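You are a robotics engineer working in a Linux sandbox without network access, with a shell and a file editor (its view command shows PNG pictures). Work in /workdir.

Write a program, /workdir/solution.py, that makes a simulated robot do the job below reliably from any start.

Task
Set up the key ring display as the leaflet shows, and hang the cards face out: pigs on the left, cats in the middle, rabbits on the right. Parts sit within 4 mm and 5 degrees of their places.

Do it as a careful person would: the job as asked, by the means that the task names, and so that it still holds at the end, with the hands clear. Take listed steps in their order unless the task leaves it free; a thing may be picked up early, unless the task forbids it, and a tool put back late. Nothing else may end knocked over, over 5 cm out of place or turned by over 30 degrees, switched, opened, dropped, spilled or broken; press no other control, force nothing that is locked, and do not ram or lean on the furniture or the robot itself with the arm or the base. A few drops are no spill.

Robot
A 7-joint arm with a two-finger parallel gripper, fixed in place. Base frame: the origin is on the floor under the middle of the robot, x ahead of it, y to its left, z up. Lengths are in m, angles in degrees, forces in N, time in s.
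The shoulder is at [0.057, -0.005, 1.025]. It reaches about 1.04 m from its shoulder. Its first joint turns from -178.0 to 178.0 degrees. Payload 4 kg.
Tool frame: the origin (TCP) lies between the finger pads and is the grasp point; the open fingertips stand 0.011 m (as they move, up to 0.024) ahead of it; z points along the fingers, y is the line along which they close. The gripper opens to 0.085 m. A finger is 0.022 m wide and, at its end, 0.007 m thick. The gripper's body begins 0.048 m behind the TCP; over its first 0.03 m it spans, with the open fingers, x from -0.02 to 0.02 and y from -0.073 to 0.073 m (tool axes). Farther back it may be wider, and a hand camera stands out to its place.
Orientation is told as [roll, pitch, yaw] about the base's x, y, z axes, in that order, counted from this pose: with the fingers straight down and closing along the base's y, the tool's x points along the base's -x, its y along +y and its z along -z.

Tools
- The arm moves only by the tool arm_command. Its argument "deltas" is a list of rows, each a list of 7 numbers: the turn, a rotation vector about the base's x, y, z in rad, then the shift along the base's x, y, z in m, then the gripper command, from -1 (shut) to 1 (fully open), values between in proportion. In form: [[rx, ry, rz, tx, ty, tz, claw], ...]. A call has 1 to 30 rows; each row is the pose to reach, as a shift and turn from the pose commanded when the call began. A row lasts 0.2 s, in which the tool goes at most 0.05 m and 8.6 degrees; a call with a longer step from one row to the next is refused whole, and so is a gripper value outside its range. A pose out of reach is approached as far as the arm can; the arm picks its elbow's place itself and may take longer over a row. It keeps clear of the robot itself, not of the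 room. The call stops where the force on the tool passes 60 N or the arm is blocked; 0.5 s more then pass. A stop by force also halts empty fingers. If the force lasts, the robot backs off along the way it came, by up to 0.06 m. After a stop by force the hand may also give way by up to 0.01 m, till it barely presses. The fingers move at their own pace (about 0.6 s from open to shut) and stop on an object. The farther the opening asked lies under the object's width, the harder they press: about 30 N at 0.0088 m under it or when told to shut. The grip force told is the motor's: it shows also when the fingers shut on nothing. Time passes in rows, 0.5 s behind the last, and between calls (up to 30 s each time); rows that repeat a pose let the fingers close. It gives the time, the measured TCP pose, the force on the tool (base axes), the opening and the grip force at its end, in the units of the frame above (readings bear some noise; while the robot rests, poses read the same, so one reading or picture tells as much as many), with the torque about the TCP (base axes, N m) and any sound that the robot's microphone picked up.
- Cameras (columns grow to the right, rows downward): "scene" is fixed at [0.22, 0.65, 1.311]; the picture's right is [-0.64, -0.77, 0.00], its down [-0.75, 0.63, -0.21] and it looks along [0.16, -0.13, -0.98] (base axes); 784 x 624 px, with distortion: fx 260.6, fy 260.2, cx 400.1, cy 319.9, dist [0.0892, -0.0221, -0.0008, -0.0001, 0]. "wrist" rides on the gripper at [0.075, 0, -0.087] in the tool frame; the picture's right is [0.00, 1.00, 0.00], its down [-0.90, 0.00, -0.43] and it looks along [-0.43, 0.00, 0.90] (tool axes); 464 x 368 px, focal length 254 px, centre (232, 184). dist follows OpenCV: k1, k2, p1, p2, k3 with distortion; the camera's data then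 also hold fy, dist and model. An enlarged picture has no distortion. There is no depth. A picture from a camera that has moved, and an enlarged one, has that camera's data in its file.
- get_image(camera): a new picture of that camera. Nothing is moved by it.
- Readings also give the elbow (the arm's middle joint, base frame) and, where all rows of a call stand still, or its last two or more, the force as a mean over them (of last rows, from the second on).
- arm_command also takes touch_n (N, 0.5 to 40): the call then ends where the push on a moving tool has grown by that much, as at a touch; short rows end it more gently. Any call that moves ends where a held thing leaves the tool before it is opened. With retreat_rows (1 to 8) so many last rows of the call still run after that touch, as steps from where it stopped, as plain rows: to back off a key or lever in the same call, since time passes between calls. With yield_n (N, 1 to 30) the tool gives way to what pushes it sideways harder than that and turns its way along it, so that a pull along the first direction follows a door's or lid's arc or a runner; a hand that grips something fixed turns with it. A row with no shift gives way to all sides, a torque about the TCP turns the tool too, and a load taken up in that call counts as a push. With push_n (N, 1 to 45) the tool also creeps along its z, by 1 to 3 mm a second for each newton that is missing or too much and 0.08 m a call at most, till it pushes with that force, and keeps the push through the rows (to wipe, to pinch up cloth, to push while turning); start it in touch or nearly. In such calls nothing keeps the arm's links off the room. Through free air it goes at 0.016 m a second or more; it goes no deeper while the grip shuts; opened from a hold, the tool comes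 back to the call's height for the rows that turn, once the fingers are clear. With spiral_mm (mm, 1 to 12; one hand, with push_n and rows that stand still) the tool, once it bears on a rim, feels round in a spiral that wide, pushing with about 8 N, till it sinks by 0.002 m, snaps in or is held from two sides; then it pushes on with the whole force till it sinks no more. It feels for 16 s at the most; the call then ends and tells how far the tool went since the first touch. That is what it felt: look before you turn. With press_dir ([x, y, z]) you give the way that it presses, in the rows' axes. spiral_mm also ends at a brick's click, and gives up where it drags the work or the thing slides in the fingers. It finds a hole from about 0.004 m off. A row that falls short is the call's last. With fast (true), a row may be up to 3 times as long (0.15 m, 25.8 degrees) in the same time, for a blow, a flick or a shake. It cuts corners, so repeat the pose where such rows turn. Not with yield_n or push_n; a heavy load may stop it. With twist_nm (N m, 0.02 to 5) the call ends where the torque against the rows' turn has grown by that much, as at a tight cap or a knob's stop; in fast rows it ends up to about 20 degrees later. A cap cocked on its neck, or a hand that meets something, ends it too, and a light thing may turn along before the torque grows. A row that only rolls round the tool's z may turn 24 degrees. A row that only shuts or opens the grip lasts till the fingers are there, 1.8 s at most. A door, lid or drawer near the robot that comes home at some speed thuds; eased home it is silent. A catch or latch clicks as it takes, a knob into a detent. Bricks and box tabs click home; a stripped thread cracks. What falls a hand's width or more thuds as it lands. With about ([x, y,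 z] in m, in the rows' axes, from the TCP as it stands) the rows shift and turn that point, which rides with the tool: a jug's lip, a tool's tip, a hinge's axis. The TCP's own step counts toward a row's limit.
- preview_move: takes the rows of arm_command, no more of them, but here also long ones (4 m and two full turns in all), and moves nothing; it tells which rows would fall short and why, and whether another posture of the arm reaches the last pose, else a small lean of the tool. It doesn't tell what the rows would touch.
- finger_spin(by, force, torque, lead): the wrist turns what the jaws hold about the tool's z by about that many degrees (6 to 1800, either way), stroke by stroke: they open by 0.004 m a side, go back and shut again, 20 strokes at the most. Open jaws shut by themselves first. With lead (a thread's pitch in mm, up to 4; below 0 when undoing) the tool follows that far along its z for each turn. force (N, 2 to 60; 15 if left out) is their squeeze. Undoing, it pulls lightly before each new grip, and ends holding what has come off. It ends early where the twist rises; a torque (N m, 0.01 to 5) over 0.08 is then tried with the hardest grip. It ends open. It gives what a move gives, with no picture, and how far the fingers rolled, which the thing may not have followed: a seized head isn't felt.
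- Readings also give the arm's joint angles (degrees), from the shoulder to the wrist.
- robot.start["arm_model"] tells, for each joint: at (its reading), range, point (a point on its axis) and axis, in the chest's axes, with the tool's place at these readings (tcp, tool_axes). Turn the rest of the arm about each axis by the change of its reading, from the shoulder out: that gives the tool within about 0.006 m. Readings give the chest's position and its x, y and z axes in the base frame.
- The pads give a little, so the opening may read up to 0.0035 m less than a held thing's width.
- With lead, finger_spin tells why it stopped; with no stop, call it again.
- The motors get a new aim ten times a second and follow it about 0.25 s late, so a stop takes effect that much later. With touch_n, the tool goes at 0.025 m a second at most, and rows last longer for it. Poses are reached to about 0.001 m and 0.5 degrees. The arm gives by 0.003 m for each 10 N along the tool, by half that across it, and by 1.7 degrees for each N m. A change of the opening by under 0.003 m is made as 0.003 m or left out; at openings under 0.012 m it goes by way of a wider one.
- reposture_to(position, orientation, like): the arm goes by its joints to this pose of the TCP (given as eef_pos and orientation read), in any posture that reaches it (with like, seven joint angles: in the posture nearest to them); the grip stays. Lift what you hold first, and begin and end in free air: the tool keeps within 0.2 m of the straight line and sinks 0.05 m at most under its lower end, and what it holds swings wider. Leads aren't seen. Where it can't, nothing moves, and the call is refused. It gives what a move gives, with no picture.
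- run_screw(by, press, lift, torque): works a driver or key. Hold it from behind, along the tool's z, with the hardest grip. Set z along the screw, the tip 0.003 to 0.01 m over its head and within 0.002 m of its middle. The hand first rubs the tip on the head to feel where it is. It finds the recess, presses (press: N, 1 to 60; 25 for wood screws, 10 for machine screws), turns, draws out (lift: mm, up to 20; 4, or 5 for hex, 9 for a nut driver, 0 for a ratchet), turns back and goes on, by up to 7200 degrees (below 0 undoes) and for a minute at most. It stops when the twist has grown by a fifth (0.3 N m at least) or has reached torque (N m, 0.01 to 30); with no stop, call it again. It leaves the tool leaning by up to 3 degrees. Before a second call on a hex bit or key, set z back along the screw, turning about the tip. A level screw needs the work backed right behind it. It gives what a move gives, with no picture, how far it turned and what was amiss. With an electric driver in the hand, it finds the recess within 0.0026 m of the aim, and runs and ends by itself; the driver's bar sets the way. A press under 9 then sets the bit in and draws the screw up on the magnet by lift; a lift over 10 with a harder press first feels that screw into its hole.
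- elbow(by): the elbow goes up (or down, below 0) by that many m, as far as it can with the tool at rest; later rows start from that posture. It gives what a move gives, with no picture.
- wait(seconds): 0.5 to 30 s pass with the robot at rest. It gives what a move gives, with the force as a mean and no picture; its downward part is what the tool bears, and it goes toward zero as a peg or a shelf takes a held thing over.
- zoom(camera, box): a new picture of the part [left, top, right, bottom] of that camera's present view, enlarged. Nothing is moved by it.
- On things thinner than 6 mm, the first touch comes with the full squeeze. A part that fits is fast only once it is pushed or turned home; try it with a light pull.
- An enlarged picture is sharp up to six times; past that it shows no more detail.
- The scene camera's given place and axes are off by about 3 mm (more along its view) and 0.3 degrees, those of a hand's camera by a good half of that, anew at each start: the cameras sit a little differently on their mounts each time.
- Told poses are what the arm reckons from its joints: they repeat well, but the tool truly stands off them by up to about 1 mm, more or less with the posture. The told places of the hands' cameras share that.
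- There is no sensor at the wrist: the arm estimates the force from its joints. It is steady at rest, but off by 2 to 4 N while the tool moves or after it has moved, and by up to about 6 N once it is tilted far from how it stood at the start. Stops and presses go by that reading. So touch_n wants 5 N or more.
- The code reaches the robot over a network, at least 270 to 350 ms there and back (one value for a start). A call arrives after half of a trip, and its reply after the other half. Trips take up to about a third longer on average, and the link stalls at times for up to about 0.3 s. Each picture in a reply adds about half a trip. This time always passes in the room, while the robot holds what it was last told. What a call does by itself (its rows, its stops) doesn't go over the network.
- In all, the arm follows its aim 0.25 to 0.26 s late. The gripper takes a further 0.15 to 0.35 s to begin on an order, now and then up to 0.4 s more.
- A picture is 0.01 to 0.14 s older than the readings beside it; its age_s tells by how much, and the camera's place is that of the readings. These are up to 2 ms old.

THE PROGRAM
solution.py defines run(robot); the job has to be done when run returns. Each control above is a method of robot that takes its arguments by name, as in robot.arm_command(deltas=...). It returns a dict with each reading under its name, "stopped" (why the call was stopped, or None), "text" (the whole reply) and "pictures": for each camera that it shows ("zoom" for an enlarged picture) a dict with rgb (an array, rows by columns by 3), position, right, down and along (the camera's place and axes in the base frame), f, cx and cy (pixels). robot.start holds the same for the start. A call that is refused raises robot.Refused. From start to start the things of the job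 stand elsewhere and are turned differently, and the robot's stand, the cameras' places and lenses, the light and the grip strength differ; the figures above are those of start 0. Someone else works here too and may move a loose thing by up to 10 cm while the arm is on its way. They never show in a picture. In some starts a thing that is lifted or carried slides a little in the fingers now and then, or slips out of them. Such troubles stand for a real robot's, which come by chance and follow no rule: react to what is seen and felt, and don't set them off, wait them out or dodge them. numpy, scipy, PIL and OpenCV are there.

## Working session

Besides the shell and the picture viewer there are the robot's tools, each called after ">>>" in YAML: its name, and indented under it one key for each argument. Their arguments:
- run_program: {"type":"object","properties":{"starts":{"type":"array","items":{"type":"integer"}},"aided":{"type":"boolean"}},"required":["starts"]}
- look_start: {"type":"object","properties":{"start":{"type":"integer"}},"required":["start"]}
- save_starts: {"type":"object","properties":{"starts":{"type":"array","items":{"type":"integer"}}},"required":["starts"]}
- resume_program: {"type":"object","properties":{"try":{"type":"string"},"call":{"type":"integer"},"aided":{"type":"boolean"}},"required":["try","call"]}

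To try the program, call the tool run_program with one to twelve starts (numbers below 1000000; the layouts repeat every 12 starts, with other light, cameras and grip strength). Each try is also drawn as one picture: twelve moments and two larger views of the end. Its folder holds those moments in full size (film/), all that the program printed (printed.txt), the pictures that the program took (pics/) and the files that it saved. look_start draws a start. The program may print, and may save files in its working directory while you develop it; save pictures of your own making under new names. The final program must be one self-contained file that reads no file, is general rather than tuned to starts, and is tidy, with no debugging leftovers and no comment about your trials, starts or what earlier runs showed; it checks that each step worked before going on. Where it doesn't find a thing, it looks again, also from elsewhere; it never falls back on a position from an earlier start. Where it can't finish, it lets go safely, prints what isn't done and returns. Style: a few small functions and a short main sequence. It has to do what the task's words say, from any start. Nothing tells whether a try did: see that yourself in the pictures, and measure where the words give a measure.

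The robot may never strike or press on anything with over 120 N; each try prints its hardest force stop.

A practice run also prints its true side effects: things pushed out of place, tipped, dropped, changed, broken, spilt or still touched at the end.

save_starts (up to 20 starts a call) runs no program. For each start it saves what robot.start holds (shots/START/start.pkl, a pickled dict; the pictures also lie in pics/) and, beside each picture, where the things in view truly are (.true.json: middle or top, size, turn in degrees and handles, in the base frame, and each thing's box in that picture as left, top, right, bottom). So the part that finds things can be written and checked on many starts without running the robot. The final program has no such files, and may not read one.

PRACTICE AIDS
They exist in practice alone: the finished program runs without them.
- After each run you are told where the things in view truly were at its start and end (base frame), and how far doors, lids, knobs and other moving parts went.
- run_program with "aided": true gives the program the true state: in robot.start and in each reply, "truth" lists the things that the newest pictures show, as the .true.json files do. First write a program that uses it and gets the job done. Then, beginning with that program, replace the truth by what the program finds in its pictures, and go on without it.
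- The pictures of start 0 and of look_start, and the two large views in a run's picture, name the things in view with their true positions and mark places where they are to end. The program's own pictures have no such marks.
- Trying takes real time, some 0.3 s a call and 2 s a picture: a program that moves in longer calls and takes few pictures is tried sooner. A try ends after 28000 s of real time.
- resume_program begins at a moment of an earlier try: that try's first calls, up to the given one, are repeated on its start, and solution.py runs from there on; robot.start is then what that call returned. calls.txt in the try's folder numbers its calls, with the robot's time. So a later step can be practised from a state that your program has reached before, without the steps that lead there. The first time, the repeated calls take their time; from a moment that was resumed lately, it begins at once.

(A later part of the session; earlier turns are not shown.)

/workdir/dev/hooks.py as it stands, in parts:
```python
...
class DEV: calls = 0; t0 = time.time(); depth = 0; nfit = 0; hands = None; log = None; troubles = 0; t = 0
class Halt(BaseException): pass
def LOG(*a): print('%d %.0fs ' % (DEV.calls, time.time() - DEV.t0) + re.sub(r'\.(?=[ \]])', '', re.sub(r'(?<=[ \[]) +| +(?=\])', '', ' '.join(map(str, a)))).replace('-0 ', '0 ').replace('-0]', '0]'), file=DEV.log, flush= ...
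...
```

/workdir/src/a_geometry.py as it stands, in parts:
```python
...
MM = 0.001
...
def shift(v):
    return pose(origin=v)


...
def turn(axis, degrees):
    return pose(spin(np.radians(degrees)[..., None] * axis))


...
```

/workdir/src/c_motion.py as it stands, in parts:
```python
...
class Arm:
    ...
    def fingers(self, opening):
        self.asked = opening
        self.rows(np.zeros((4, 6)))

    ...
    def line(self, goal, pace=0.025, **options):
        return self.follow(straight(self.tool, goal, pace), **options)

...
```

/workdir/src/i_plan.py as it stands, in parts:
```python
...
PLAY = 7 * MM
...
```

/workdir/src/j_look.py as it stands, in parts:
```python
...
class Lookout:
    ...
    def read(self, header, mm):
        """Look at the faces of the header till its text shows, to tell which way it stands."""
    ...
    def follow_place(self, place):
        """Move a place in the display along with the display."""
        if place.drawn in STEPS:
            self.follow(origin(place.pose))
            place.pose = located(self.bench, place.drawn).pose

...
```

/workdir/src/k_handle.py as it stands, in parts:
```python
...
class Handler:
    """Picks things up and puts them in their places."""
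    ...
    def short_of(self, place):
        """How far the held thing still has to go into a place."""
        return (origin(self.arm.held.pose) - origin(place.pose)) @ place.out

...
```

```bash
cd /workdir && cat dev/hooks.py dev/build.py dev/xcreep.py; grep -v "fit#" runs/039_start5/log.txt | cut -c1-220 | tail -70
```

```text
# ======== dev hooks
import re, os, pickle, time, traceback, sys
np.set_printoptions(linewidth=250, suppress=True, precision=2)
NAMED = {q.shape.name: q for q in KINDS}
class DEV: calls = 0; t0 = time.time(); depth = 0; nfit = 0; hands = None; log = None; troubles = 0; t = 0
class Halt(BaseException): pass
def LOG(*a): print('%d %.0fs ' % (DEV.calls, time.time() - DEV.t0) + re.sub(r'\.(?=[ \]])', '', re.sub(r'(?<=[ \[]) +| +(?=\])', '', ' '.join(map(str, a)))).replace('-0 ', '0 ').replace('-0]', '0]'), file=DEV.log, flush=True)
def bf(T):
    L = inv(DEV.hands.bench.frame) @ T if DEV.hands else T
    return '%s x%s z%s' % ((origin(L) / MM).round().astype(int), L[:3, 0].round(1), L[:3, 2].round(1))
def overlay(v, s, T):
    im = np.ascontiguousarray(np.uint8(np.clip(v.rgb, 0, 255))[..., ::-1])
    m = apply(T, s.edges[:, 0]); e = s.edges[:, 1] @ T[:3, :3].T; e = unit(e) * np.minimum(norm(e, axis=1), 0.006)[:, None]
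    ok = showing(s, apply(inv(T), v.eye[None]))[0] & v.sees(s, T, s.edges[:, 0])
    for a, b in zip(v.pixels(m - e / 4)[ok], v.pixels(m + e / 4)[ok]):
        if abs(a).max() < 5000: cv2.line(im, tuple(np.int32(a * 16)), tuple(np.int32(b * 16)), (255, 0, 0) if 'blue' not in s.name else (0, 0, 255), 1, cv2.LINE_AA, 4)
    return im
WORDS = {'pink card': 'pig', 'yellow card': 'cat', 'blue card': 'rabbit', 'peg': 'wooden peg', 'panel': 'peg panel', 'post': 'post', 'plinth': 'plinth', 'header': 'header', 'finial': 'finial'}
def err(kind, T, axes):
    c = [np.array(t['centre']) for t in getattr(DEV, 'truth', None) or [] if WORDS.get(kind.shape.name, '?') in t['name'] and 'centre' in t]
    mid = origin(T @ (at(z=-3.4) if kind is FINIAL else at(y=-6.3) if kind in CARDS else EYE))
    return 'ERR %s' % ((min((mid - q for q in c), key=norm) @ DEV.hands.bench.frame[:3, :3]) / MM).round(1) if c else ''
def FITLOG(kind, start, best, views, shares, ok, axes):
    if kind is None: return LOG(start)
    if views and views[0].size[0] > 500: return
    DEV.nfit += 1; d = (step_between(start, best).reshape(2, 3) @ axes)
    LOG('fit#%d' % DEV.nfit, kind.shape.name, shares[:2], np.degrees(d[0]).round(1), (d[1] / MM).round(1), err(kind, best, axes))
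    if views and views[0].size[0] < 500:
        cv2.imwrite('fits/%d.jpg' % DEV.nfit, np.hstack([overlay(v, kind.shape, best) for v in views]))
        pickle.dump((kind.shape.name, start, best, axes, [(cv2.imencode('.png', v.raw)[1], v.camera, v.f, v.centre, v.white, v.scr) for v in views]), open('fits/%d.pkl' % DEV.nfit, 'wb'))
_vi, _vs = View.__init__, View.screen
def vi(self, rgb, camera, f, centre, white, hand=NO_BOXES): self.scr = NO_BOXES; self.hand = hand; _vi(self, rgb, camera, f, centre, white, hand); self.raw, self.white = np.uint8(rgb), white
def vs(self, boxes, afresh=True): self.scr = np.concatenate([self.hand, boxes]) if afresh else np.concatenate([self.scr, boxes]); _vs(self, boxes, afresh)
View.__init__, View.screen = vi, vs
class Proxy:
    def __init__(self, robot): self.r, self.start, self.Refused = robot, robot.start, robot.Refused
    def __getattr__(self, name):
        def call(**k):
            DEV.calls += 1
            try: r = getattr(self.r, name)(**k)
            except self.Refused as e: DEV.calls -= 1; LOG('REFUSED', name, str(e)[:150]); raise
            if r.get('stopped') or ('touch_n' in k and norm(r['force'])>4.5) or 'thud' in r['text']:
                LOG(name, len(k.get('deltas', [])), 'F', np.round(r['force'], 1), 'w%.1f' % (r['width'] / MM), 'STOP ' + str(r['stopped'])[8:44] if r.get('stopped') else '', 'THUD' * ('thud' in r['text']))
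            if name not in ('zoom', 'get_image'):
                print(DEV.calls, name[:3], len(k.get('deltas', [])), 'dt%.1f' % (r['t'] - DEV.t), (np.array(k['deltas'][-1][3:6]) / MM).round(1) if 'deltas' in k else '', (np.array(r['eef_pos']) / MM).round(1), np.round(r['orientation'], 1), 'q', np.round(r['joint angles']).astype(int), 'F', np.round(r['force'], 1), 'w%.1f' % (r['width'] / MM), r['stopped'] or '', file=DEV.log2, flush=True)
                if CFG.get('film', 0) and DEV.calls >= CFG['film']: self.r.get_image(camera='wrist')
            DEV.t = r.get('t', DEV.t); DEV.truth = r.get('truth')
            if DEV.calls >= CFG.get('until', 1e9): raise Halt('until')
            if time.time() - DEV.t0 > CFG.get('limit', 3000): raise Halt('time')
            return r
        return call
def pegs():
    if not getattr(DEV, 'truth', None): return
    T = DEV.hands.arm.robot.r.get_image(camera='scene')['truth']; DEV.calls += 1
    P = [t for t in T if 'plinth' in t['name']][0]; R = turn(Z, P['yaw'])[:3, :3]
    rows = sorted(((t['centre'][2] > 0.9, ((np.array(t['centre']) - P['centre']) @ R / MM).round(1), t.get('tilt')) for t in T if 'wooden peg' in t['name'] and t['centre'][2] > 0.82), key=lambda r: (r[0], r[1][0]))
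    LOG('PEGS', *['%s %s' % (r[1][1:], r[2]) for r in rows])
def save(tag):
    h = DEV.hands; b = h.bench; ix = b.things.index
    st = dict(things=[(t.kind.shape.name, t.pose) for t in b.things], placed={STEPS.index(s): ix(t) for s, t in b.placed.items() if t in b.things}, frame=b.frame,
              cam={k: v for k, v in vars(h.camera).items() if k != 'arm'}, held=ix(h.arm.held) if h.arm.held else None, hold=h.arm.hold, asked=h.arm.asked, width=h.width, tag=tag,
              joints=h.arm.joints, tool=h.arm.tool, armwidth=h.arm.width)
    pickle.dump(st, open('state/%d.pkl' % DEV.calls, 'wb'))
def restore(st, arm):
    e = Lookout.__new__(Lookout); e.arm, e.surveys = arm, 1; e.camera = HandCamera.__new__(HandCamera); vars(e.camera).update(st['cam'], arm=arm)
    e.bench = b = Bench(st['frame']); b.things = [Thing(NAMED[n], P) for n, P in st['things']]; b.placed = {STEPS[s]: b.things[t] for s, t in st['placed'].items()}
    arm.gripped = arm.width; arm.asked, arm.hold, arm.held = st['asked'], st['hold'], None if st['held'] is None else b.things[st['held']]
    return e
def brief(a):
    if isinstance(a, Thing): return a.kind.shape.name + bf(a.pose)
    if isinstance(a, Place): return ('step%d ' % STEPS.index(a.drawn or a) if (a.drawn or a) in STEPS else 'slot ' if a.mouths else 'rest ') + a.kind.shape.name + (bf(a.pose) if a not in STEPS else '')
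    if isinstance(a, Grip): return 'grip%.0f@%s z%s x%s' % (a.width / MM, (origin(a.pose @ shift(Z * fingertip(a.width))) / MM).round().astype(int), a.pose[:3, 2].round(1), a.pose[:3, 0].round(1))
    if isinstance(a, np.ndarray) and a.shape == (3,): return str((a / MM).round(1))
    return ''
def traced(owner, name, saves=False, result=False):
    f = getattr(owner, name) if owner else globals()[name]
    def g(*a, **k):
        if name == 'carry_out' and STEPS.index(a[1]) > 8: pegs()
        if saves: save(name)
        if name == 'carry_out' and STEPS.index(a[1]) > CFG.get('last', 99): raise Halt('last step')
        if not result: LOG(name, *map(brief, a))
        DEV.depth += 1
        try: r = f(*a, **k)
        finally: DEV.depth -= 1
        if result: LOG(name, a[2] / MM if name == 'insert' else '', '->', r, 'left %.1f' % ((origin(DEV.hands.arm.held.pose) - origin(a[1].pose)) @ a[1].out / MM) if name == 'insert' else '', 'w%.1f g%.0f' % (DEV.hands.arm.width / MM, DEV.hands.arm.reply['gripper_force']) if name == 'grasp' else '')
        return r
    setattr(owner, name, g) if owner else globals().update({name: g})
for n in ('carry_out', 'put', 'pick'): traced(Handler, n, True)
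for n in ('park', 'free'): traced(Handler, n)
for n in ('grasp', 'insert'): traced(Handler, n, result=True)
for n in ('inspect',): traced(Lookout, n)
traced(None, 'set_plinth', True); traced(None, 'drag')
_lo, _hi, _li, _bo, _run = Lookout.look_over, Handler.__init__, Lookout.__init__, back_off, run
def lo(self):
    if CFG.pop('skip', 0): return
    len(self.bench.placed) > 8 and pegs(); LOG('look_over'); _lo(self); save('looked'); LOG('missing', [k.shape.name for k in self.bench.missing()], 'undone', [STEPS.index(s) for s in undone(self.bench)])
def hi(self, *a):
    _hi(self, *a); DEV.hands = self
    if 'state' in CFG: self.width = CFG['st']['width']
def li(self, arm):
    if 'state' in CFG: CFG['st'] = pickle.load(open(CFG['state'], 'rb')); vars(self).update(vars(restore(CFG['st'], arm)))
    else: _li(self, arm)
def back_off(*a):
    LOG('TROUBLE', repr(sys.exc_info()[1]), [f.name for f in traceback.extract_tb(sys.exc_info()[2]) if f.name != 'g'][1:]); DEV.troubles += 1; save('trouble')
    if DEV.troubles > CFG.get('troubles', 99): raise Halt('troubles')
    _bo(*a)
Lookout.look_over, Handler.__init__, Lookout.__init__ = lo, hi, li
def run(robot):
    DEV.log, DEV.log2 = open('log.txt', 'w'), open('moves.txt', 'w'); os.makedirs('fits', exist_ok=True); os.makedirs('state', exist_ok=True); DEV.t0 = time.time(); DEV.calls = CFG.get('call', 0)
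    try: _run(Proxy(robot))
    except Halt as e: print('halt', e)
    except Exception: LOG(traceback.format_exc()); print(traceback.format_exc()[-300:])
    LOG('END t', DEV.t); print('calls', DEV.calls, 'real', round(time.time() - DEV.t0), 'troubles', DEV.troubles)
"""python dev/build.py [final] [key=value ..]   from=RUNDIR:CALL resumes"""
import sys,glob,re
src=''.join(open(f).read() for f in sorted(glob.glob('/workdir/src/*.py')))
if 'final' in sys.argv: src=re.sub(r'\n *FITLOG\(.*','',src)
else:
    cfg={a.split('=')[0]:a.split('=')[1] for a in sys.argv[1:]}; cfg={k:int(v) if v.lstrip('-').isdigit() else v for k,v in cfg.items()}
    if 'from' in cfg:
        r,c=cfg.pop('from').split(':'); cfg.update(state=glob.glob(f'/workdir/runs/{r}*/state/{c}.pkl')[0]); cfg.setdefault('call',int(c)); cfg.setdefault('skip',1)
    src+='\nCFG = %r\n'%cfg+open('/workdir/dev/hooks.py').read()
    if 'exp' in cfg: src+=open(f'/workdir/dev/{cfg["exp"]}.py').read()
compile(src,'solution.py','exec'); open('/workdir/solution.py','w').write(src)

def TR(robot, tag=''):
    r = robot.get_image(camera='scene')
    rows = [t for t in r['truth'] if ('wooden peg' in t['name'] or 'card' in t['name']) and t['centre'][2] > 0.81]
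    LOG(tag, 't %.0f' % DEV.t, *['%s %s' % (t['name'][:3], (np.array(t['centre']) @ turn(Z, -45)[:3, :3] / MM).round(1)[1:]) for t in rows])
    return rows
def _run(robot):
    for i in range(9):
        rows = TR(robot)
        for _ in range(2): robot.wait(seconds=30)
    LOG(rows[0])
548 0s carry_out step14 peg
548 2s pick peg[317 -62 32] x[1 0 0] z[0 0 1] grip8@[1 0 16] z[0.5 0 -0.9] x[-0.9 0 -0.5] 
558 12s grasp -> True w8.1 g27
560 15s put step14 peg[-68 81 188] x[1 0 0] z[0 -1 0.2] 
575 31s push left 15.8 yield 0.0
577 33s push left 11.8 yield 0.3
579 36s push left 7.2 yield 0.3
581 39s push left 1.4 yield 0.0
583 41s push left 0.8 yield 0.1
584 43s arm_command 1 F [-2.6 -2.1 3.2] w8.1 
585 44s push left 0.5 yield 1.1
585 44s insert 0.0 -> True left 0.5 
590 50s PEGS [-8.5 86] 85 [-8.5 86] 85 [-7.8 86] 85 [-7.8 171] 81
590 50s carry_out step15 peg
590 52s pick peg[208 -116 32] x[1 0 0] z[0 0 1] grip8@[1 0 16] z[0.7 0 -0.7] x[-0.7 0 -0.7] 
600 62s grasp -> True w8.1 g27
602 65s put step15 peg[-4 78 186] x[1 0 0] z[0 -1 0.2] 
616 80s push left 17.5 yield 0.0
618 82s push left 12.4 yield 0.0
620 85s push left 7.7 yield 0.0
622 89s push left 2.8 yield 0.2
624 92s push left 1.3 yield 0.1
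626 95s push left 0.3 yield 0.2
628 99s push left 0.4 yield 1.6
628 99s insert 0.0 -> True left 0.4 
633 105s PEGS [-9.2 85] 86 [-9.2 85] 86 [-8.5 85] 85 [-7.8 171] 82 [-7.8 170] 83
633 105s carry_out step16 peg
633 105s pick peg[207 -62 32] x[1 0 0] z[0 0 1] grip8@[1 0 16] z[0.7 0 -0.7] x[-0.7 0 -0.7] 
643 114s grasp -> True w8.1 g27
645 117s put step16 peg[60 78 186] x[1 0 0] z[0 -1 0.2] 
659 132s push left 17.6 yield 0.0
661 135s push left 12.6 yield 0.0
663 139s push left 7.5 yield 0.0
665 142s push left 2.6 yield 0.4
667 145s push left 1.7 yield 0.2
669 149s push left 0.3 yield 0.1
670 151s arm_command 2 F [-2.9 -2.1 3.2] w8.1 
671 152s push left -0.4 yield 0.9
671 152s insert 0.0 -> True left -0.4 
676 159s PEGS [-10.6 85] 88 [-10.6 85] 87 [-9.2 85] 87 [-7.1 170] 83 [-7.8 170] 83 [-7.8 171] 81
676 159s carry_out step17 pink card
676 161s pick pink card[292 166 3] x[0.3 1 0] z[-1 0.3 0] grip46@[0 -1 20] z[0 1 -0.3] x[0 0.3 1] 
687 171s grasp -> True w46.1 g15
689 176s put rest pink card[-100 -104 1] x[0 -1 0] z[1 0 0] 
697 190s insert 0.0 -> True left 0.2 
699 192s inspect pink card[-100 -104 1] x[0 -1 0] z[1 0 0] 
701 194s pick pink card[-99 -104 1] x[0 -1 0] z[1 0 0] grip46@[0 -6 6] z[0 0.7 -0.7] x[0 0.7 0.7] 
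709 203s grasp -> True w46.1 g15
711 205s put step17 pink card[-64 77 162] x[1 0 0] z[0 -0.1 1] 
712 207s REFUSED reposture_to it found no way there; nothing moved
726 223s arm_command 4 F [-2.9 -2 4.1] w46.1 
726 223s insert 0.0 -> True left -0.5 
731 228s PEGS [-12 82] 96 [-12 83] 93 [-11.3 84] 90 [-7.8 170] 85 [-7.8 170] 83 [-7.8 171] 81
731 228s END t 1334.5
```

```bash
cd /workdir && cat > dev/xmove.py <<'EOF'

def TR(robot, tag=''):
    r = robot.get_image(camera='scene')
    P = [t for t in r['truth'] if 'plinth' in t['name']][0]
    rows = [t for t in r['truth'] if ('wooden peg' in t['name'] or 'card' in t['name']) and t['centre'][2] > 0.81]
    LOG(tag, 't %.0f' % DEV.t, P['centre'], *['%s %s %s' % (t['name'][:3], (np.array(t['centre']) @ turn(Z, -45)[:3, :3] / MM).round(1)[1:], t.get('tilt')) for t in rows])
    return rows
def _run(robot):
    for i in range(7):
        rows = TR(robot)
        for _ in range(6):
            robot.arm_command(deltas=[[0, 0, 0, 0, 0, 0.02 * np.sin(np.pi * (k + 1) / 30), 0.3] for k in range(30)])
    LOG(rows)
EOF
python dev/build.py exp=xmove call=548
```

```text
(no output)
```

>>> resume_program:
  try: "032_start5"
  call: 548
  aided: true

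```text
start 5: the program ran to its end; ended at 1327 s after 49 calls; force stops 0; side effects: none; picture: runs/040_start5/film.png
truly, at the start (base frame, m): display plinth middle [0.286, 0.607, 0.764], turned -52.0 degrees; grooved post middle [-0.094, 0.618, 0.764], turned 43.0 degrees; grooved post middle [-0.048, 0.665, 0.764], turned 43.0 degrees; peg panel middle [0.081, 0.804, 0.797], turned -44.0 degrees; dark wooden peg middle [0.308, 0.316, 0.78], turned -44.0 degrees; pig key ring card middle [0.528, 0.421, 0.756], turned 28.0 degrees; dark wooden peg middle [0.348, 0.278, 0.78], turned -44.0 degrees; cat key ring card middle [0.549, 0.351, 0.761], turned -44.0 degrees; dark wooden peg middle [0.387, 0.24, 0.78], turned -44.0 degrees; rabbit key ring card middle [0.427, 0.428, 0.792], turned -44.0 degrees; peg panel middle [0.043, 0.765, 0.797], turned -44.0 degrees; dark wooden peg middle [0.27, 0.277, 0.78], turned -44.0 degrees; pig key ring card middle [0.596, 0.229, 0.744], turned 73.0 degrees; dark wooden peg middle [0.31, 0.239, 0.78], turned -44.0 degrees; cat key ring card middle [0.378, 0.378, 0.792], turned -44.0 degrees; dark wooden peg middle [0.35, 0.201, 0.78], turned -44.0 degrees
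truly, at the end (base frame, m): display plinth middle [0.263, 0.567, 0.764], turned -45.0 degrees; grooved post middle [0.35, 0.499, 0.866], turned 135.0 degrees; grooved post middle [0.194, 0.654, 0.866], turned -44.0 degrees; peg panel middle [0.271, 0.577, 0.905], turned -45.0 degrees; dark wooden peg middle [0.308, 0.316, 0.78], turned -44.0 degrees; pig key ring card middle [0.528, 0.421, 0.756], turned 28.0 degrees; dark wooden peg middle [0.301, 0.519, 0.85], turned -42.0 degrees; cat key ring card middle [0.549, 0.351, 0.761], turned -44.0 degrees; dark wooden peg middle [0.387, 0.24, 0.78], turned -44.0 degrees; rabbit key ring card middle [0.293, 0.511, 0.822], turned -45.0 degrees; peg panel middle [0.271, 0.577, 0.821], turned -45.0 degrees; dark wooden peg middle [0.271, 0.277, 0.78], turned -44.0 degrees; pig key ring card middle [0.204, 0.597, 0.821], turned -44.0 degrees; dark wooden peg middle [0.257, 0.562, 0.85], turned -44.0 degrees; cat key ring card middle [0.248, 0.554, 0.822], turned -44.0 degrees; dark wooden peg middle [0.213, 0.606, 0.85], turned -45.0 degrees
calls 597 real 105 troubles 0
```

```bash
cd /workdir && cut -c1-1500 runs/040_start5/log.txt
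```

```text
549 1s  t 0 [0.263, 0.567, 0.764] dar [579.8 850] 83 rab [568.5 822] 3 pig [566.4 821] 2 dar [579.1 850] 84 cat [567.1 822] 3 dar [579.1 850] 85
556 16s  t 1078 [0.263, 0.567, 0.764] dar [579.8 850] 83 rab [568.5 822] 3 pig [566.4 821] 2 dar [579.1 850] 84 cat [567.1 822] 3 dar [579.1 850] 85
563 31s  t 1119 [0.263, 0.567, 0.764] dar [579.8 850] 83 rab [568.5 822] 3 pig [566.4 821] 2 dar [579.1 850] 84 cat [567.1 822] 3 dar [579.1 850] 85
570 46s  t 1161 [0.263, 0.567, 0.764] dar [579.8 850] 83 rab [568.5 822] 3 pig [566.4 821] 2 dar [579.1 850] 84 cat [567.1 822] 3 dar [579.1 850] 85
577 61s  t 1202 [0.263, 0.567, 0.764] dar [579.8 850] 83 rab [568.5 822] 3 pig [566.4 821] 2 dar [579.1 850] 84 cat [567.1 822] 3 dar [579.1 850] 85
584 77s  t 1244 [0.263, 0.567, 0.764] dar [579.8 850] 83 rab [568.5 822] 3 pig [566.4 821] 2 dar [579.1 850] 84 cat [567.1 822] 3 dar [579.1 850] 85
591 91s  t 1285 [0.263, 0.567, 0.764] dar [579.8 850] 83 rab [568.5 822] 3 pig [566.4 821] 2 dar [579.1 850] 84 cat [567.1 822] 3 dar [579.1 850] 85
597 105s [{'name': 'dark wooden peg', 'centre': [0.301, 0.519, 0.85], 'size': [0.008, 0.008, 0.05], 'yaw': -42.0, 'tilt': 83, 'foot_top_z': [0.842, 0.858]}, {'name': 'rabbit key ring card', 'centre': [0.293, 0.511, 0.822], 'size': [0.046, 0.015, 0.076], 'yaw': -45.0, 'tilt': 3, 'foot_top_z': [0.783, 0.86]}, {'name': 'pig key ring card', 'centre': [0.204, 0.597, 0.821], 'size': [0.046, 0.015, 0.076], 'yaw': -44.0, 'tilt': 2, 'foot_top_z': [0.783, 0.86]}, {'name': 'dark wooden peg', 'centre': [0.257, 0.562, 0.85], 'size': [0.008, 0.008, 0.05], 'yaw': -44.0, 'tilt': 84, 'foot_top_z': [0.843, 0.857]}, {'name': 'cat key ring card', 'centre': [0.248, 0.554, 0.822], 'size': [0.046, 0.015, 0.076], 'yaw': -44.0, 'tilt': 3, 'foot_top_z': [0.783, 0.86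]}, {'name': 'dark wooden peg', 'centre': [0.213, 0.606, 0.85], 'size': [0.008, 0.008, 0.05], 'yaw': -45.0, 'tilt': 85, 'foot_top_z': [0.843, 0.856]}]
597 105s END t 1326.5
```

```bash
cd /workdir && cat > dev/xhover.py <<'EOF'

def TR(robot, tag=''):
    r = robot.get_image(camera='scene')
    P = [t for t in r['truth'] if 'plinth' in t['name']][0]
    rows = [t for t in r['truth'] if ('wooden peg' in t['name'] or 'card' in t['name']) and t['centre'][2] > 0.81]
    LOG(tag, 't %.0f' % DEV.t, P['centre'], *['%s %s %s' % (t['name'][:3], (np.array(t['centre']) @ turn(Z, -45)[:3, :3] / MM).round(1)[1:], t.get('tilt')) for t in rows])
    return rows
def push(self, place):
    arm = self.arm; robot = arm.robot
    TR(robot, 'before')
    for _ in range(3): robot.wait(seconds=30)
    TR(robot, 'hovered')
    arm.fingers(self.width - 2.2 * MM)
    arm.line(shift(-0.010 * place.out) @ arm.tool, 1.2 * MM, touch_n=12)
    TR(robot, 'in')
    for i in range(4):
        robot.wait(seconds=30); TR(robot, 'held in')
    arm.line(shift(-0.005 * place.out) @ arm.tool, 1.2 * MM, touch_n=12)
    TR(robot, 'in')
    for i in range(4):
        robot.wait(seconds=30); TR(robot, 'held in')
    raise Halt('done')
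Handler.push = push
EOF
python dev/build.py exp=xhover from=032:548
```

```text
(no output)
```

>>> resume_program:
  try: "032_start5"
  call: 548
  aided: true

```text
start 5: the program ran to its end; ended at 1435 s after 51 calls; force stops 0; side effects: show peg02 is still touched; picture: runs/041_start5/film.png
truly, at the start (base frame, m): display plinth middle [0.286, 0.607, 0.764], turned -52.0 degrees; grooved post middle [-0.094, 0.618, 0.764], turned 43.0 degrees; grooved post middle [-0.048, 0.665, 0.764], turned 43.0 degrees; peg panel middle [0.081, 0.804, 0.797], turned -44.0 degrees; dark wooden peg middle [0.308, 0.316, 0.78], turned -44.0 degrees; pig key ring card middle [0.528, 0.421, 0.756], turned 28.0 degrees; dark wooden peg middle [0.348, 0.278, 0.78], turned -44.0 degrees; cat key ring card middle [0.549, 0.351, 0.761], turned -44.0 degrees; dark wooden peg middle [0.387, 0.24, 0.78], turned -44.0 degrees; rabbit key ring card middle [0.427, 0.428, 0.792], turned -44.0 degrees; peg panel middle [0.043, 0.765, 0.797], turned -44.0 degrees; dark wooden peg middle [0.27, 0.277, 0.78], turned -44.0 degrees; pig key ring card middle [0.596, 0.229, 0.744], turned 73.0 degrees; dark wooden peg middle [0.31, 0.239, 0.78], turned -44.0 degrees; cat key ring card middle [0.378, 0.378, 0.792], turned -44.0 degrees; dark wooden peg middle [0.35, 0.201, 0.78], turned -44.0 degrees
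truly, at the end (base frame, m): display plinth middle [0.263, 0.567, 0.764], turned -45.0 degrees; grooved post middle [0.35, 0.499, 0.866], turned 135.0 degrees; grooved post middle [0.194, 0.654, 0.866], turned -44.0 degrees; peg panel middle [0.271, 0.577, 0.905], turned -45.0 degrees; dark wooden peg middle [0.308, 0.316, 0.78], turned -44.0 degrees; pig key ring card middle [0.528, 0.421, 0.756], turned 28.0 degrees; dark wooden peg middle [0.3, 0.519, 0.85], turned -43.0 degrees; cat key ring card middle [0.549, 0.351, 0.761], turned -44.0 degrees; dark wooden peg middle [0.212, 0.606, 0.936], turned -47.0 degrees; rabbit key ring card middle [0.293, 0.511, 0.821], turned -46.0 degrees; peg panel middle [0.271, 0.577, 0.821], turned -45.0 degrees; dark wooden peg middle [0.271, 0.277, 0.78], turned -44.0 degrees; pig key ring card middle [0.204, 0.597, 0.821], turned -44.0 degrees; dark wooden peg middle [0.257, 0.562, 0.85], turned -44.0 degrees; cat key ring card middle [0.248, 0.554, 0.821], turned -43.0 degrees; dark wooden peg middle [0.213, 0.606, 0.85], turned -45.0 degrees
halt done
calls 599 real 201 troubles 0
```

```bash
cd /workdir && grep -v "fit#" runs/041_start5/log.txt | cut -c1-300
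```

```text
548 0s carry_out step14 peg
548 3s pick peg[317 -62 32] x[1 0 0] z[0 0 1] grip8@[1 0 16] z[0.5 0 -0.9] x[-0.9 0 -0.5] 
558 13s grasp -> True w8.1 g26
560 16s put step14 peg[-68 81 188] x[1 0 0] z[0 -1 0.2] 
574 31s before t 1083 [0.263, 0.567, 0.764] dar [579.8 850] 84 dar [562.9 938] 78 rab [567.8 821] 3 pig [566.4 821] 2 dar [579.1 850] 85 cat [567.1 821] 2 dar [579.1 850] 85
578 73s hovered t 1176 [0.263, 0.567, 0.764] dar [579.8 850] 84 dar [562.9 938] 78 rab [567.8 821] 3 pig [566.4 821] 2 dar [579.1 850] 85 cat [567.1 821] 2 dar [579.1 850] 85
581 77s in t 1181 [0.263, 0.567, 0.764] dar [579.1 850] 84 dar [573.5 937] 78 rab [567.8 821] 3 pig [566.4 821] 2 dar [579.1 850] 85 cat [567.1 821] 2 dar [579.1 850] 85
583 92s held in t 1212 [0.263, 0.567, 0.764] dar [579.1 850] 84 dar [573.5 937] 78 rab [567.8 821] 3 pig [566.4 821] 2 dar [579.1 850] 85 cat [567.1 821] 2 dar [579.1 850] 85
585 107s held in t 1244 [0.263, 0.567, 0.764] dar [579.1 850] 84 dar [573.5 937] 78 rab [567.8 821] 3 pig [566.4 821] 2 dar [579.1 850] 85 cat [567.1 821] 2 dar [579.1 850] 85
587 122s held in t 1275 [0.263, 0.567, 0.764] dar [579.1 850] 84 dar [573.5 937] 78 rab [567.8 821] 3 pig [566.4 821] 2 dar [579.1 850] 85 cat [567.1 821] 2 dar [579.1 850] 85
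589 136s held in t 1306 [0.263, 0.567, 0.764] dar [579.1 850] 84 dar [573.5 937] 78 rab [567.8 821] 3 pig [566.4 821] 2 dar [579.1 850] 85 cat [567.1 821] 2 dar [579.1 850] 85
591 140s in t 1309 [0.263, 0.567, 0.764] dar [579.1 850] 85 dar [578.4 935] 79 rab [568.5 821] 2 pig [566.4 821] 2 dar [579.1 850] 85 cat [567.1 821] 2 dar [579.1 850] 85
593 155s held in t 1340 [0.263, 0.567, 0.764] dar [579.1 850] 85 dar [579.1 936] 79 rab [568.5 821] 2 pig [566.4 821] 2 dar [579.1 850] 85 cat [567.1 821] 2 dar [579.1 850] 85
595 170s held in t 1371 [0.263, 0.567, 0.764] dar [579.1 850] 85 dar [579.1 936] 79 rab [568.5 821] 2 pig [566.4 821] 2 dar [579.1 850] 85 cat [567.1 821] 2 dar [579.1 850] 85
597 185s held in t 1403 [0.263, 0.567, 0.764] dar [579.1 850] 85 dar [579.1 936] 79 rab [568.5 821] 2 pig [566.4 821] 2 dar [579.1 850] 85 cat [567.1 821] 2 dar [579.1 850] 85
599 201s held in t 1434 [0.263, 0.567, 0.764] dar [579.1 850] 85 dar [578.4 936] 79 rab [568.5 821] 2 pig [566.4 821] 2 dar [579.1 850] 85 cat [567.1 821] 2 dar [579.1 850] 85
599 201s END t 1434.1
```

```bash
cd /workdir && python - <<'EOF'
s=open('dev/xhover.py').read()
a=s.index('def push'); 
s=s[:a]+'''def push(self, place):
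    arm = self.arm; robot = arm.robot
    TR(robot, 'before')
    arm.fingers(self.width - 2.2 * MM)
    self.eyes.follow_place(place); left = self.short_of(place); LOG('left', left / MM)
    start = arm.tool; out = place.out
    arm.line(shift(-(left - 1 * MM) * out) @ start, 1.2 * MM, touch_n=12); TR(robot, 'in')
    for i in range(4):
        arm.line(shift(-(left + 2 * MM) * out) @ start, 1.0 * MM); TR(robot, 'tipped F%s' % arm.force.round(1))
        arm.line(shift(-(left - 1 * MM) * out) @ start, 1.0 * MM); TR(robot, 'back F%s' % arm.force.round(1))
    for i in range(3):
        arm.fingers(self.width + PLAY); TR(robot, 'opened')
        arm.fingers(self.width - 2.2 * MM); TR(robot, 'shut')
    for i in range(3):
        arm.line(shift(-(left + 2 * MM) * out) @ start, 1.0 * MM); TR(robot, 'tipped F%s' % arm.force.round(1))
        arm.fingers(self.width + PLAY); TR(robot, 'opened')
        arm.line(shift(-(left - 1 * MM) * out) @ start, 1.0 * MM)
        arm.fingers(self.width - 2.2 * MM); TR(robot, 'shut')
    raise Halt('done')
Handler.push = push
'''
open('dev/xrock.py','w').write(s)
EOF
python dev/build.py exp=xrock from=032:548
```

```text
(no output)
```

>>> resume_program:
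  try: "032_start5"
  call: 548
  aided: true

```text
start 5: the program ran to its end; ended at 1148 s after 79 calls; force stops 0; side effects: show peg02 is still touched; show peg12 does not stay where it was left; show rabbit0 does not stay where it was left; show pig1 does not stay where it was left; show peg11 does not stay where it was left; show peg01 does not stay where it was left; picture: runs/042_start5/film.png
truly, at the start (base frame, m): display plinth middle [0.286, 0.607, 0.764], turned -52.0 degrees; grooved post middle [-0.094, 0.618, 0.764], turned 43.0 degrees; grooved post middle [-0.048, 0.665, 0.764], turned 43.0 degrees; peg panel middle [0.081, 0.804, 0.797], turned -44.0 degrees; dark wooden peg middle [0.308, 0.316, 0.78], turned -44.0 degrees; pig key ring card middle [0.528, 0.421, 0.756], turned 28.0 degrees; dark wooden peg middle [0.348, 0.278, 0.78], turned -44.0 degrees; cat key ring card middle [0.549, 0.351, 0.761], turned -44.0 degrees; dark wooden peg middle [0.387, 0.24, 0.78], turned -44.0 degrees; rabbit key ring card middle [0.427, 0.428, 0.792], turned -44.0 degrees; peg panel middle [0.043, 0.765, 0.797], turned -44.0 degrees; dark wooden peg middle [0.27, 0.277, 0.78], turned -44.0 degrees; pig key ring card middle [0.596, 0.229, 0.744], turned 73.0 degrees; dark wooden peg middle [0.31, 0.239, 0.78], turned -44.0 degrees; cat key ring card middle [0.378, 0.378, 0.792], turned -44.0 degrees; dark wooden peg middle [0.35, 0.201, 0.78], turned -44.0 degrees
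truly, at the end (base frame, m): display plinth middle [0.263, 0.567, 0.764], turned -45.0 degrees; grooved post middle [0.35, 0.498, 0.866], turned 135.0 degrees; grooved post middle [0.194, 0.654, 0.866], turned -45.0 degrees; peg panel middle [0.272, 0.577, 0.905], turned -45.0 degrees; dark wooden peg middle [0.308, 0.316, 0.78], turned -44.0 degrees; pig key ring card middle [0.528, 0.421, 0.756], turned 28.0 degrees; dark wooden peg middle [0.299, 0.517, 0.849], turned -44.0 degrees; cat key ring card middle [0.55, 0.351, 0.761], turned -44.0 degrees; dark wooden peg middle [0.213, 0.606, 0.934], turned -47.0 degrees; rabbit key ring card middle [0.292, 0.51, 0.82], turned -46.0 degrees; peg panel middle [0.272, 0.577, 0.821], turned -45.0 degrees; dark wooden peg middle [0.271, 0.277, 0.78], turned -44.0 degrees; pig key ring card middle [0.203, 0.596, 0.82], turned -44.0 degrees; dark wooden peg middle [0.255, 0.56, 0.849], turned -44.0 degrees; cat key ring card middle [0.247, 0.552, 0.82], turned -43.0 degrees; dark wooden peg middle [0.211, 0.604, 0.849], turned -45.0 degrees
halt done
calls 627 real 126 troubles 0
```

```bash
cd /workdir && grep -v "fit#" runs/042_start5/log.txt | sed 's/\[0.263, 0.567, 0.764\]//; s/dar //g' | cut -c1-200
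```

```text
548 0s carry_out step14 peg
548 3s pick peg[317 -62 32] x[1 0 0] z[0 0 1] grip8@[1 0 16] z[0.5 0 -0.9] x[-0.9 0 -0.5] 
558 14s grasp -> True w8.1 g27
560 18s put step14 peg[-68 81 188] x[1 0 0] z[0 -1 0.2] 
574 37s before t 1085  [579.8 850] 84 [564.3 938] 78 rab [567.8 821] 3 pig [566.4 821] 2 [579.1 850] 85 cat [567.1 821] 2 [579.1 850] 85
576 39s left 15.874632733285207
578 44s in t 1091  [579.1 850] 85 [579.1 936] 78 rab [568.5 821] 2 pig [566.4 821] 2 [579.1 850] 85 cat [567.1 821] 2 [579.1 850] 85
580 48s tipped F[-2.6 -1.3 3.8] t 1093  [579.8 850] 84 [581.9 935] 80 rab [568.5 822] 2 pig [567.8 822] 2 [579.8 850] 84 cat [567.8 822] 2 [579.1 850] 84
582 51s back F[-1.7 0.6 2.3] t 1095  [579.1 850] 85 [579.1 936] 78 rab [567.8 821] 2 pig [566.4 821] 2 [579.1 850] 85 cat [567.8 821] 2 [579.1 850] 85
584 55s tipped F[-2.2 0.2 2] t 1097  [579.8 850] 85 [580.5 935] 79 rab [568.5 821] 2 pig [567.8 821] 2 [579.1 850] 85 cat [567.8 821] 2 [579.1 850] 85
586 59s back F[-2.5 0.6 2] t 1099  [579.1 850] 85 [579.8 935] 80 rab [567.8 821] 2 pig [566.4 821] 2 [578.4 850] 85 cat [567.8 821] 2 [578.4 850] 85
588 63s tipped F[-2.5 -0.2 2.5] t 1101  [579.8 850] 84 [581.2 935] 79 rab [568.5 821] 2 pig [567.8 821] 2 [579.1 850] 85 cat [567.8 821] 2 [579.1 850] 85
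590 66s back F[-0.5 -0.7 0.2] t 1103  [578.4 850] 85 [579.1 935] 79 rab [567.8 821] 2 pig [566.4 821] 2 [577.7 850] 85 cat [567.1 821] 2 [577.7 849] 85
592 70s tipped F[-2.6 -1.9 -0.3] t 1105  [579.1 850] 85 [581.2 935] 79 rab [568.5 821] 2 pig [567.8 821] 2 [579.1 850] 85 cat [567.8 821] 2 [579.1 850] 85
594 74s back F[-0.1 -0.5 -0.1] t 1107  [578.4 849] 85 [579.8 936] 79 rab [567.8 821] 2 pig [566.4 821] 2 [577.7 849] 86 cat [567.1 821] 2 [577.7 849] 86
596 76s opened t 1109  [578.4 849] 85 [579.1 934] 82 rab [567.8 821] 2 pig [566.4 821] 2 [577.7 849] 86 cat [567.1 821] 2 [577.7 849] 86
598 80s shut t 1112  [578.4 849] 85 [579.1 935] 82 rab [567.8 821] 2 pig [566.4 821] 2 [577.7 849] 86 cat [567.1 821] 2 [577.7 849] 86
600 83s opened t 1114  [578.4 849] 85 [579.1 934] 82 rab [567.8 821] 2 pig [566.4 821] 2 [577.7 849] 86 cat [567.1 821] 2 [577.7 849] 86
602 86s shut t 1117  [578.4 849] 86 [579.1 934] 82 rab [567.8 821] 2 pig [566.4 821] 2 [577.7 849] 86 cat [567.1 821] 2 [577.7 849] 86
604 89s opened t 1120  [578.4 849] 86 [579.1 934] 82 rab [567.8 821] 2 pig [566.4 821] 2 [577.7 849] 86 cat [567.1 821] 2 [577.7 849] 86
606 93s shut t 1122  [578.4 849] 86 [579.1 934] 82 rab [567.8 821] 2 pig [566.4 821] 2 [577.7 849] 86 cat [566.4 821] 2 [577.7 849] 86
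608 96s tipped F[-0.4 -0.7 1] t 1124  [578.4 849] 86 [579.8 934] 82 rab [567.8 821] 2 pig [566.4 821] 2 [577.7 849] 86 cat [566.4 821] 2 [577.7 849] 86
610 99s opened t 1126  [577.7 849] 86 [579.8 934] 83 rab [567.8 821] 2 pig [566.4 821] 2 [577.7 849] 87 cat [566.4 821] 2 [577.7 849] 87
613 103s shut t 1130  [577.7 849] 86 [579.8 934] 83 rab [567.8 821] 2 pig [566.4 821] 2 [577.7 849] 87 cat [566.4 821] 2 [577.7 849] 87
615 107s tipped F[-2.5 -1.7 2.8] t 1132  [579.8 850] 85 [583.4 934] 83 rab [569.2 821] 2 pig [567.8 821] 2 [579.1 850] 86 cat [567.8 821] 1 [579.1 850] 86
617 111s opened t 1135  [577 849] 86 [579.1 934] 83 rab [567.8 821] 2 pig [566.4 820] 2 [576.3 849] 87 cat [566.4 820] 2 [576.3 849] 87
620 115s shut t 1139  [577 849] 87 [579.1 934] 82 rab [567.1 821] 2 pig [565.7 820] 2 [576.3 849] 87 cat [565.7 820] 2 [576.3 849] 88
622 118s tipped F[-2 -1 1.6] t 1141  [578.4 850] 86 [581.9 935] 82 rab [567.8 821] 2 pig [566.4 821] 2 [577.7 849] 87 cat [566.4 821] 2 [577.7 849] 87
624 122s opened t 1144  [577 849] 87 [579.1 934] 83 rab [567.1 820] 2 pig [565 820] 2 [576.3 849] 88 cat [565.7 820] 2 [576.3 849] 88
627 126s shut t 1148  [577 849] 87 [579.1 934] 82 rab [567.1 820] 2 pig [565 820] 2 [576.3 849] 88 cat [565 820] 2 [576.3 849] 89
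627 126s END t 1147.6
```

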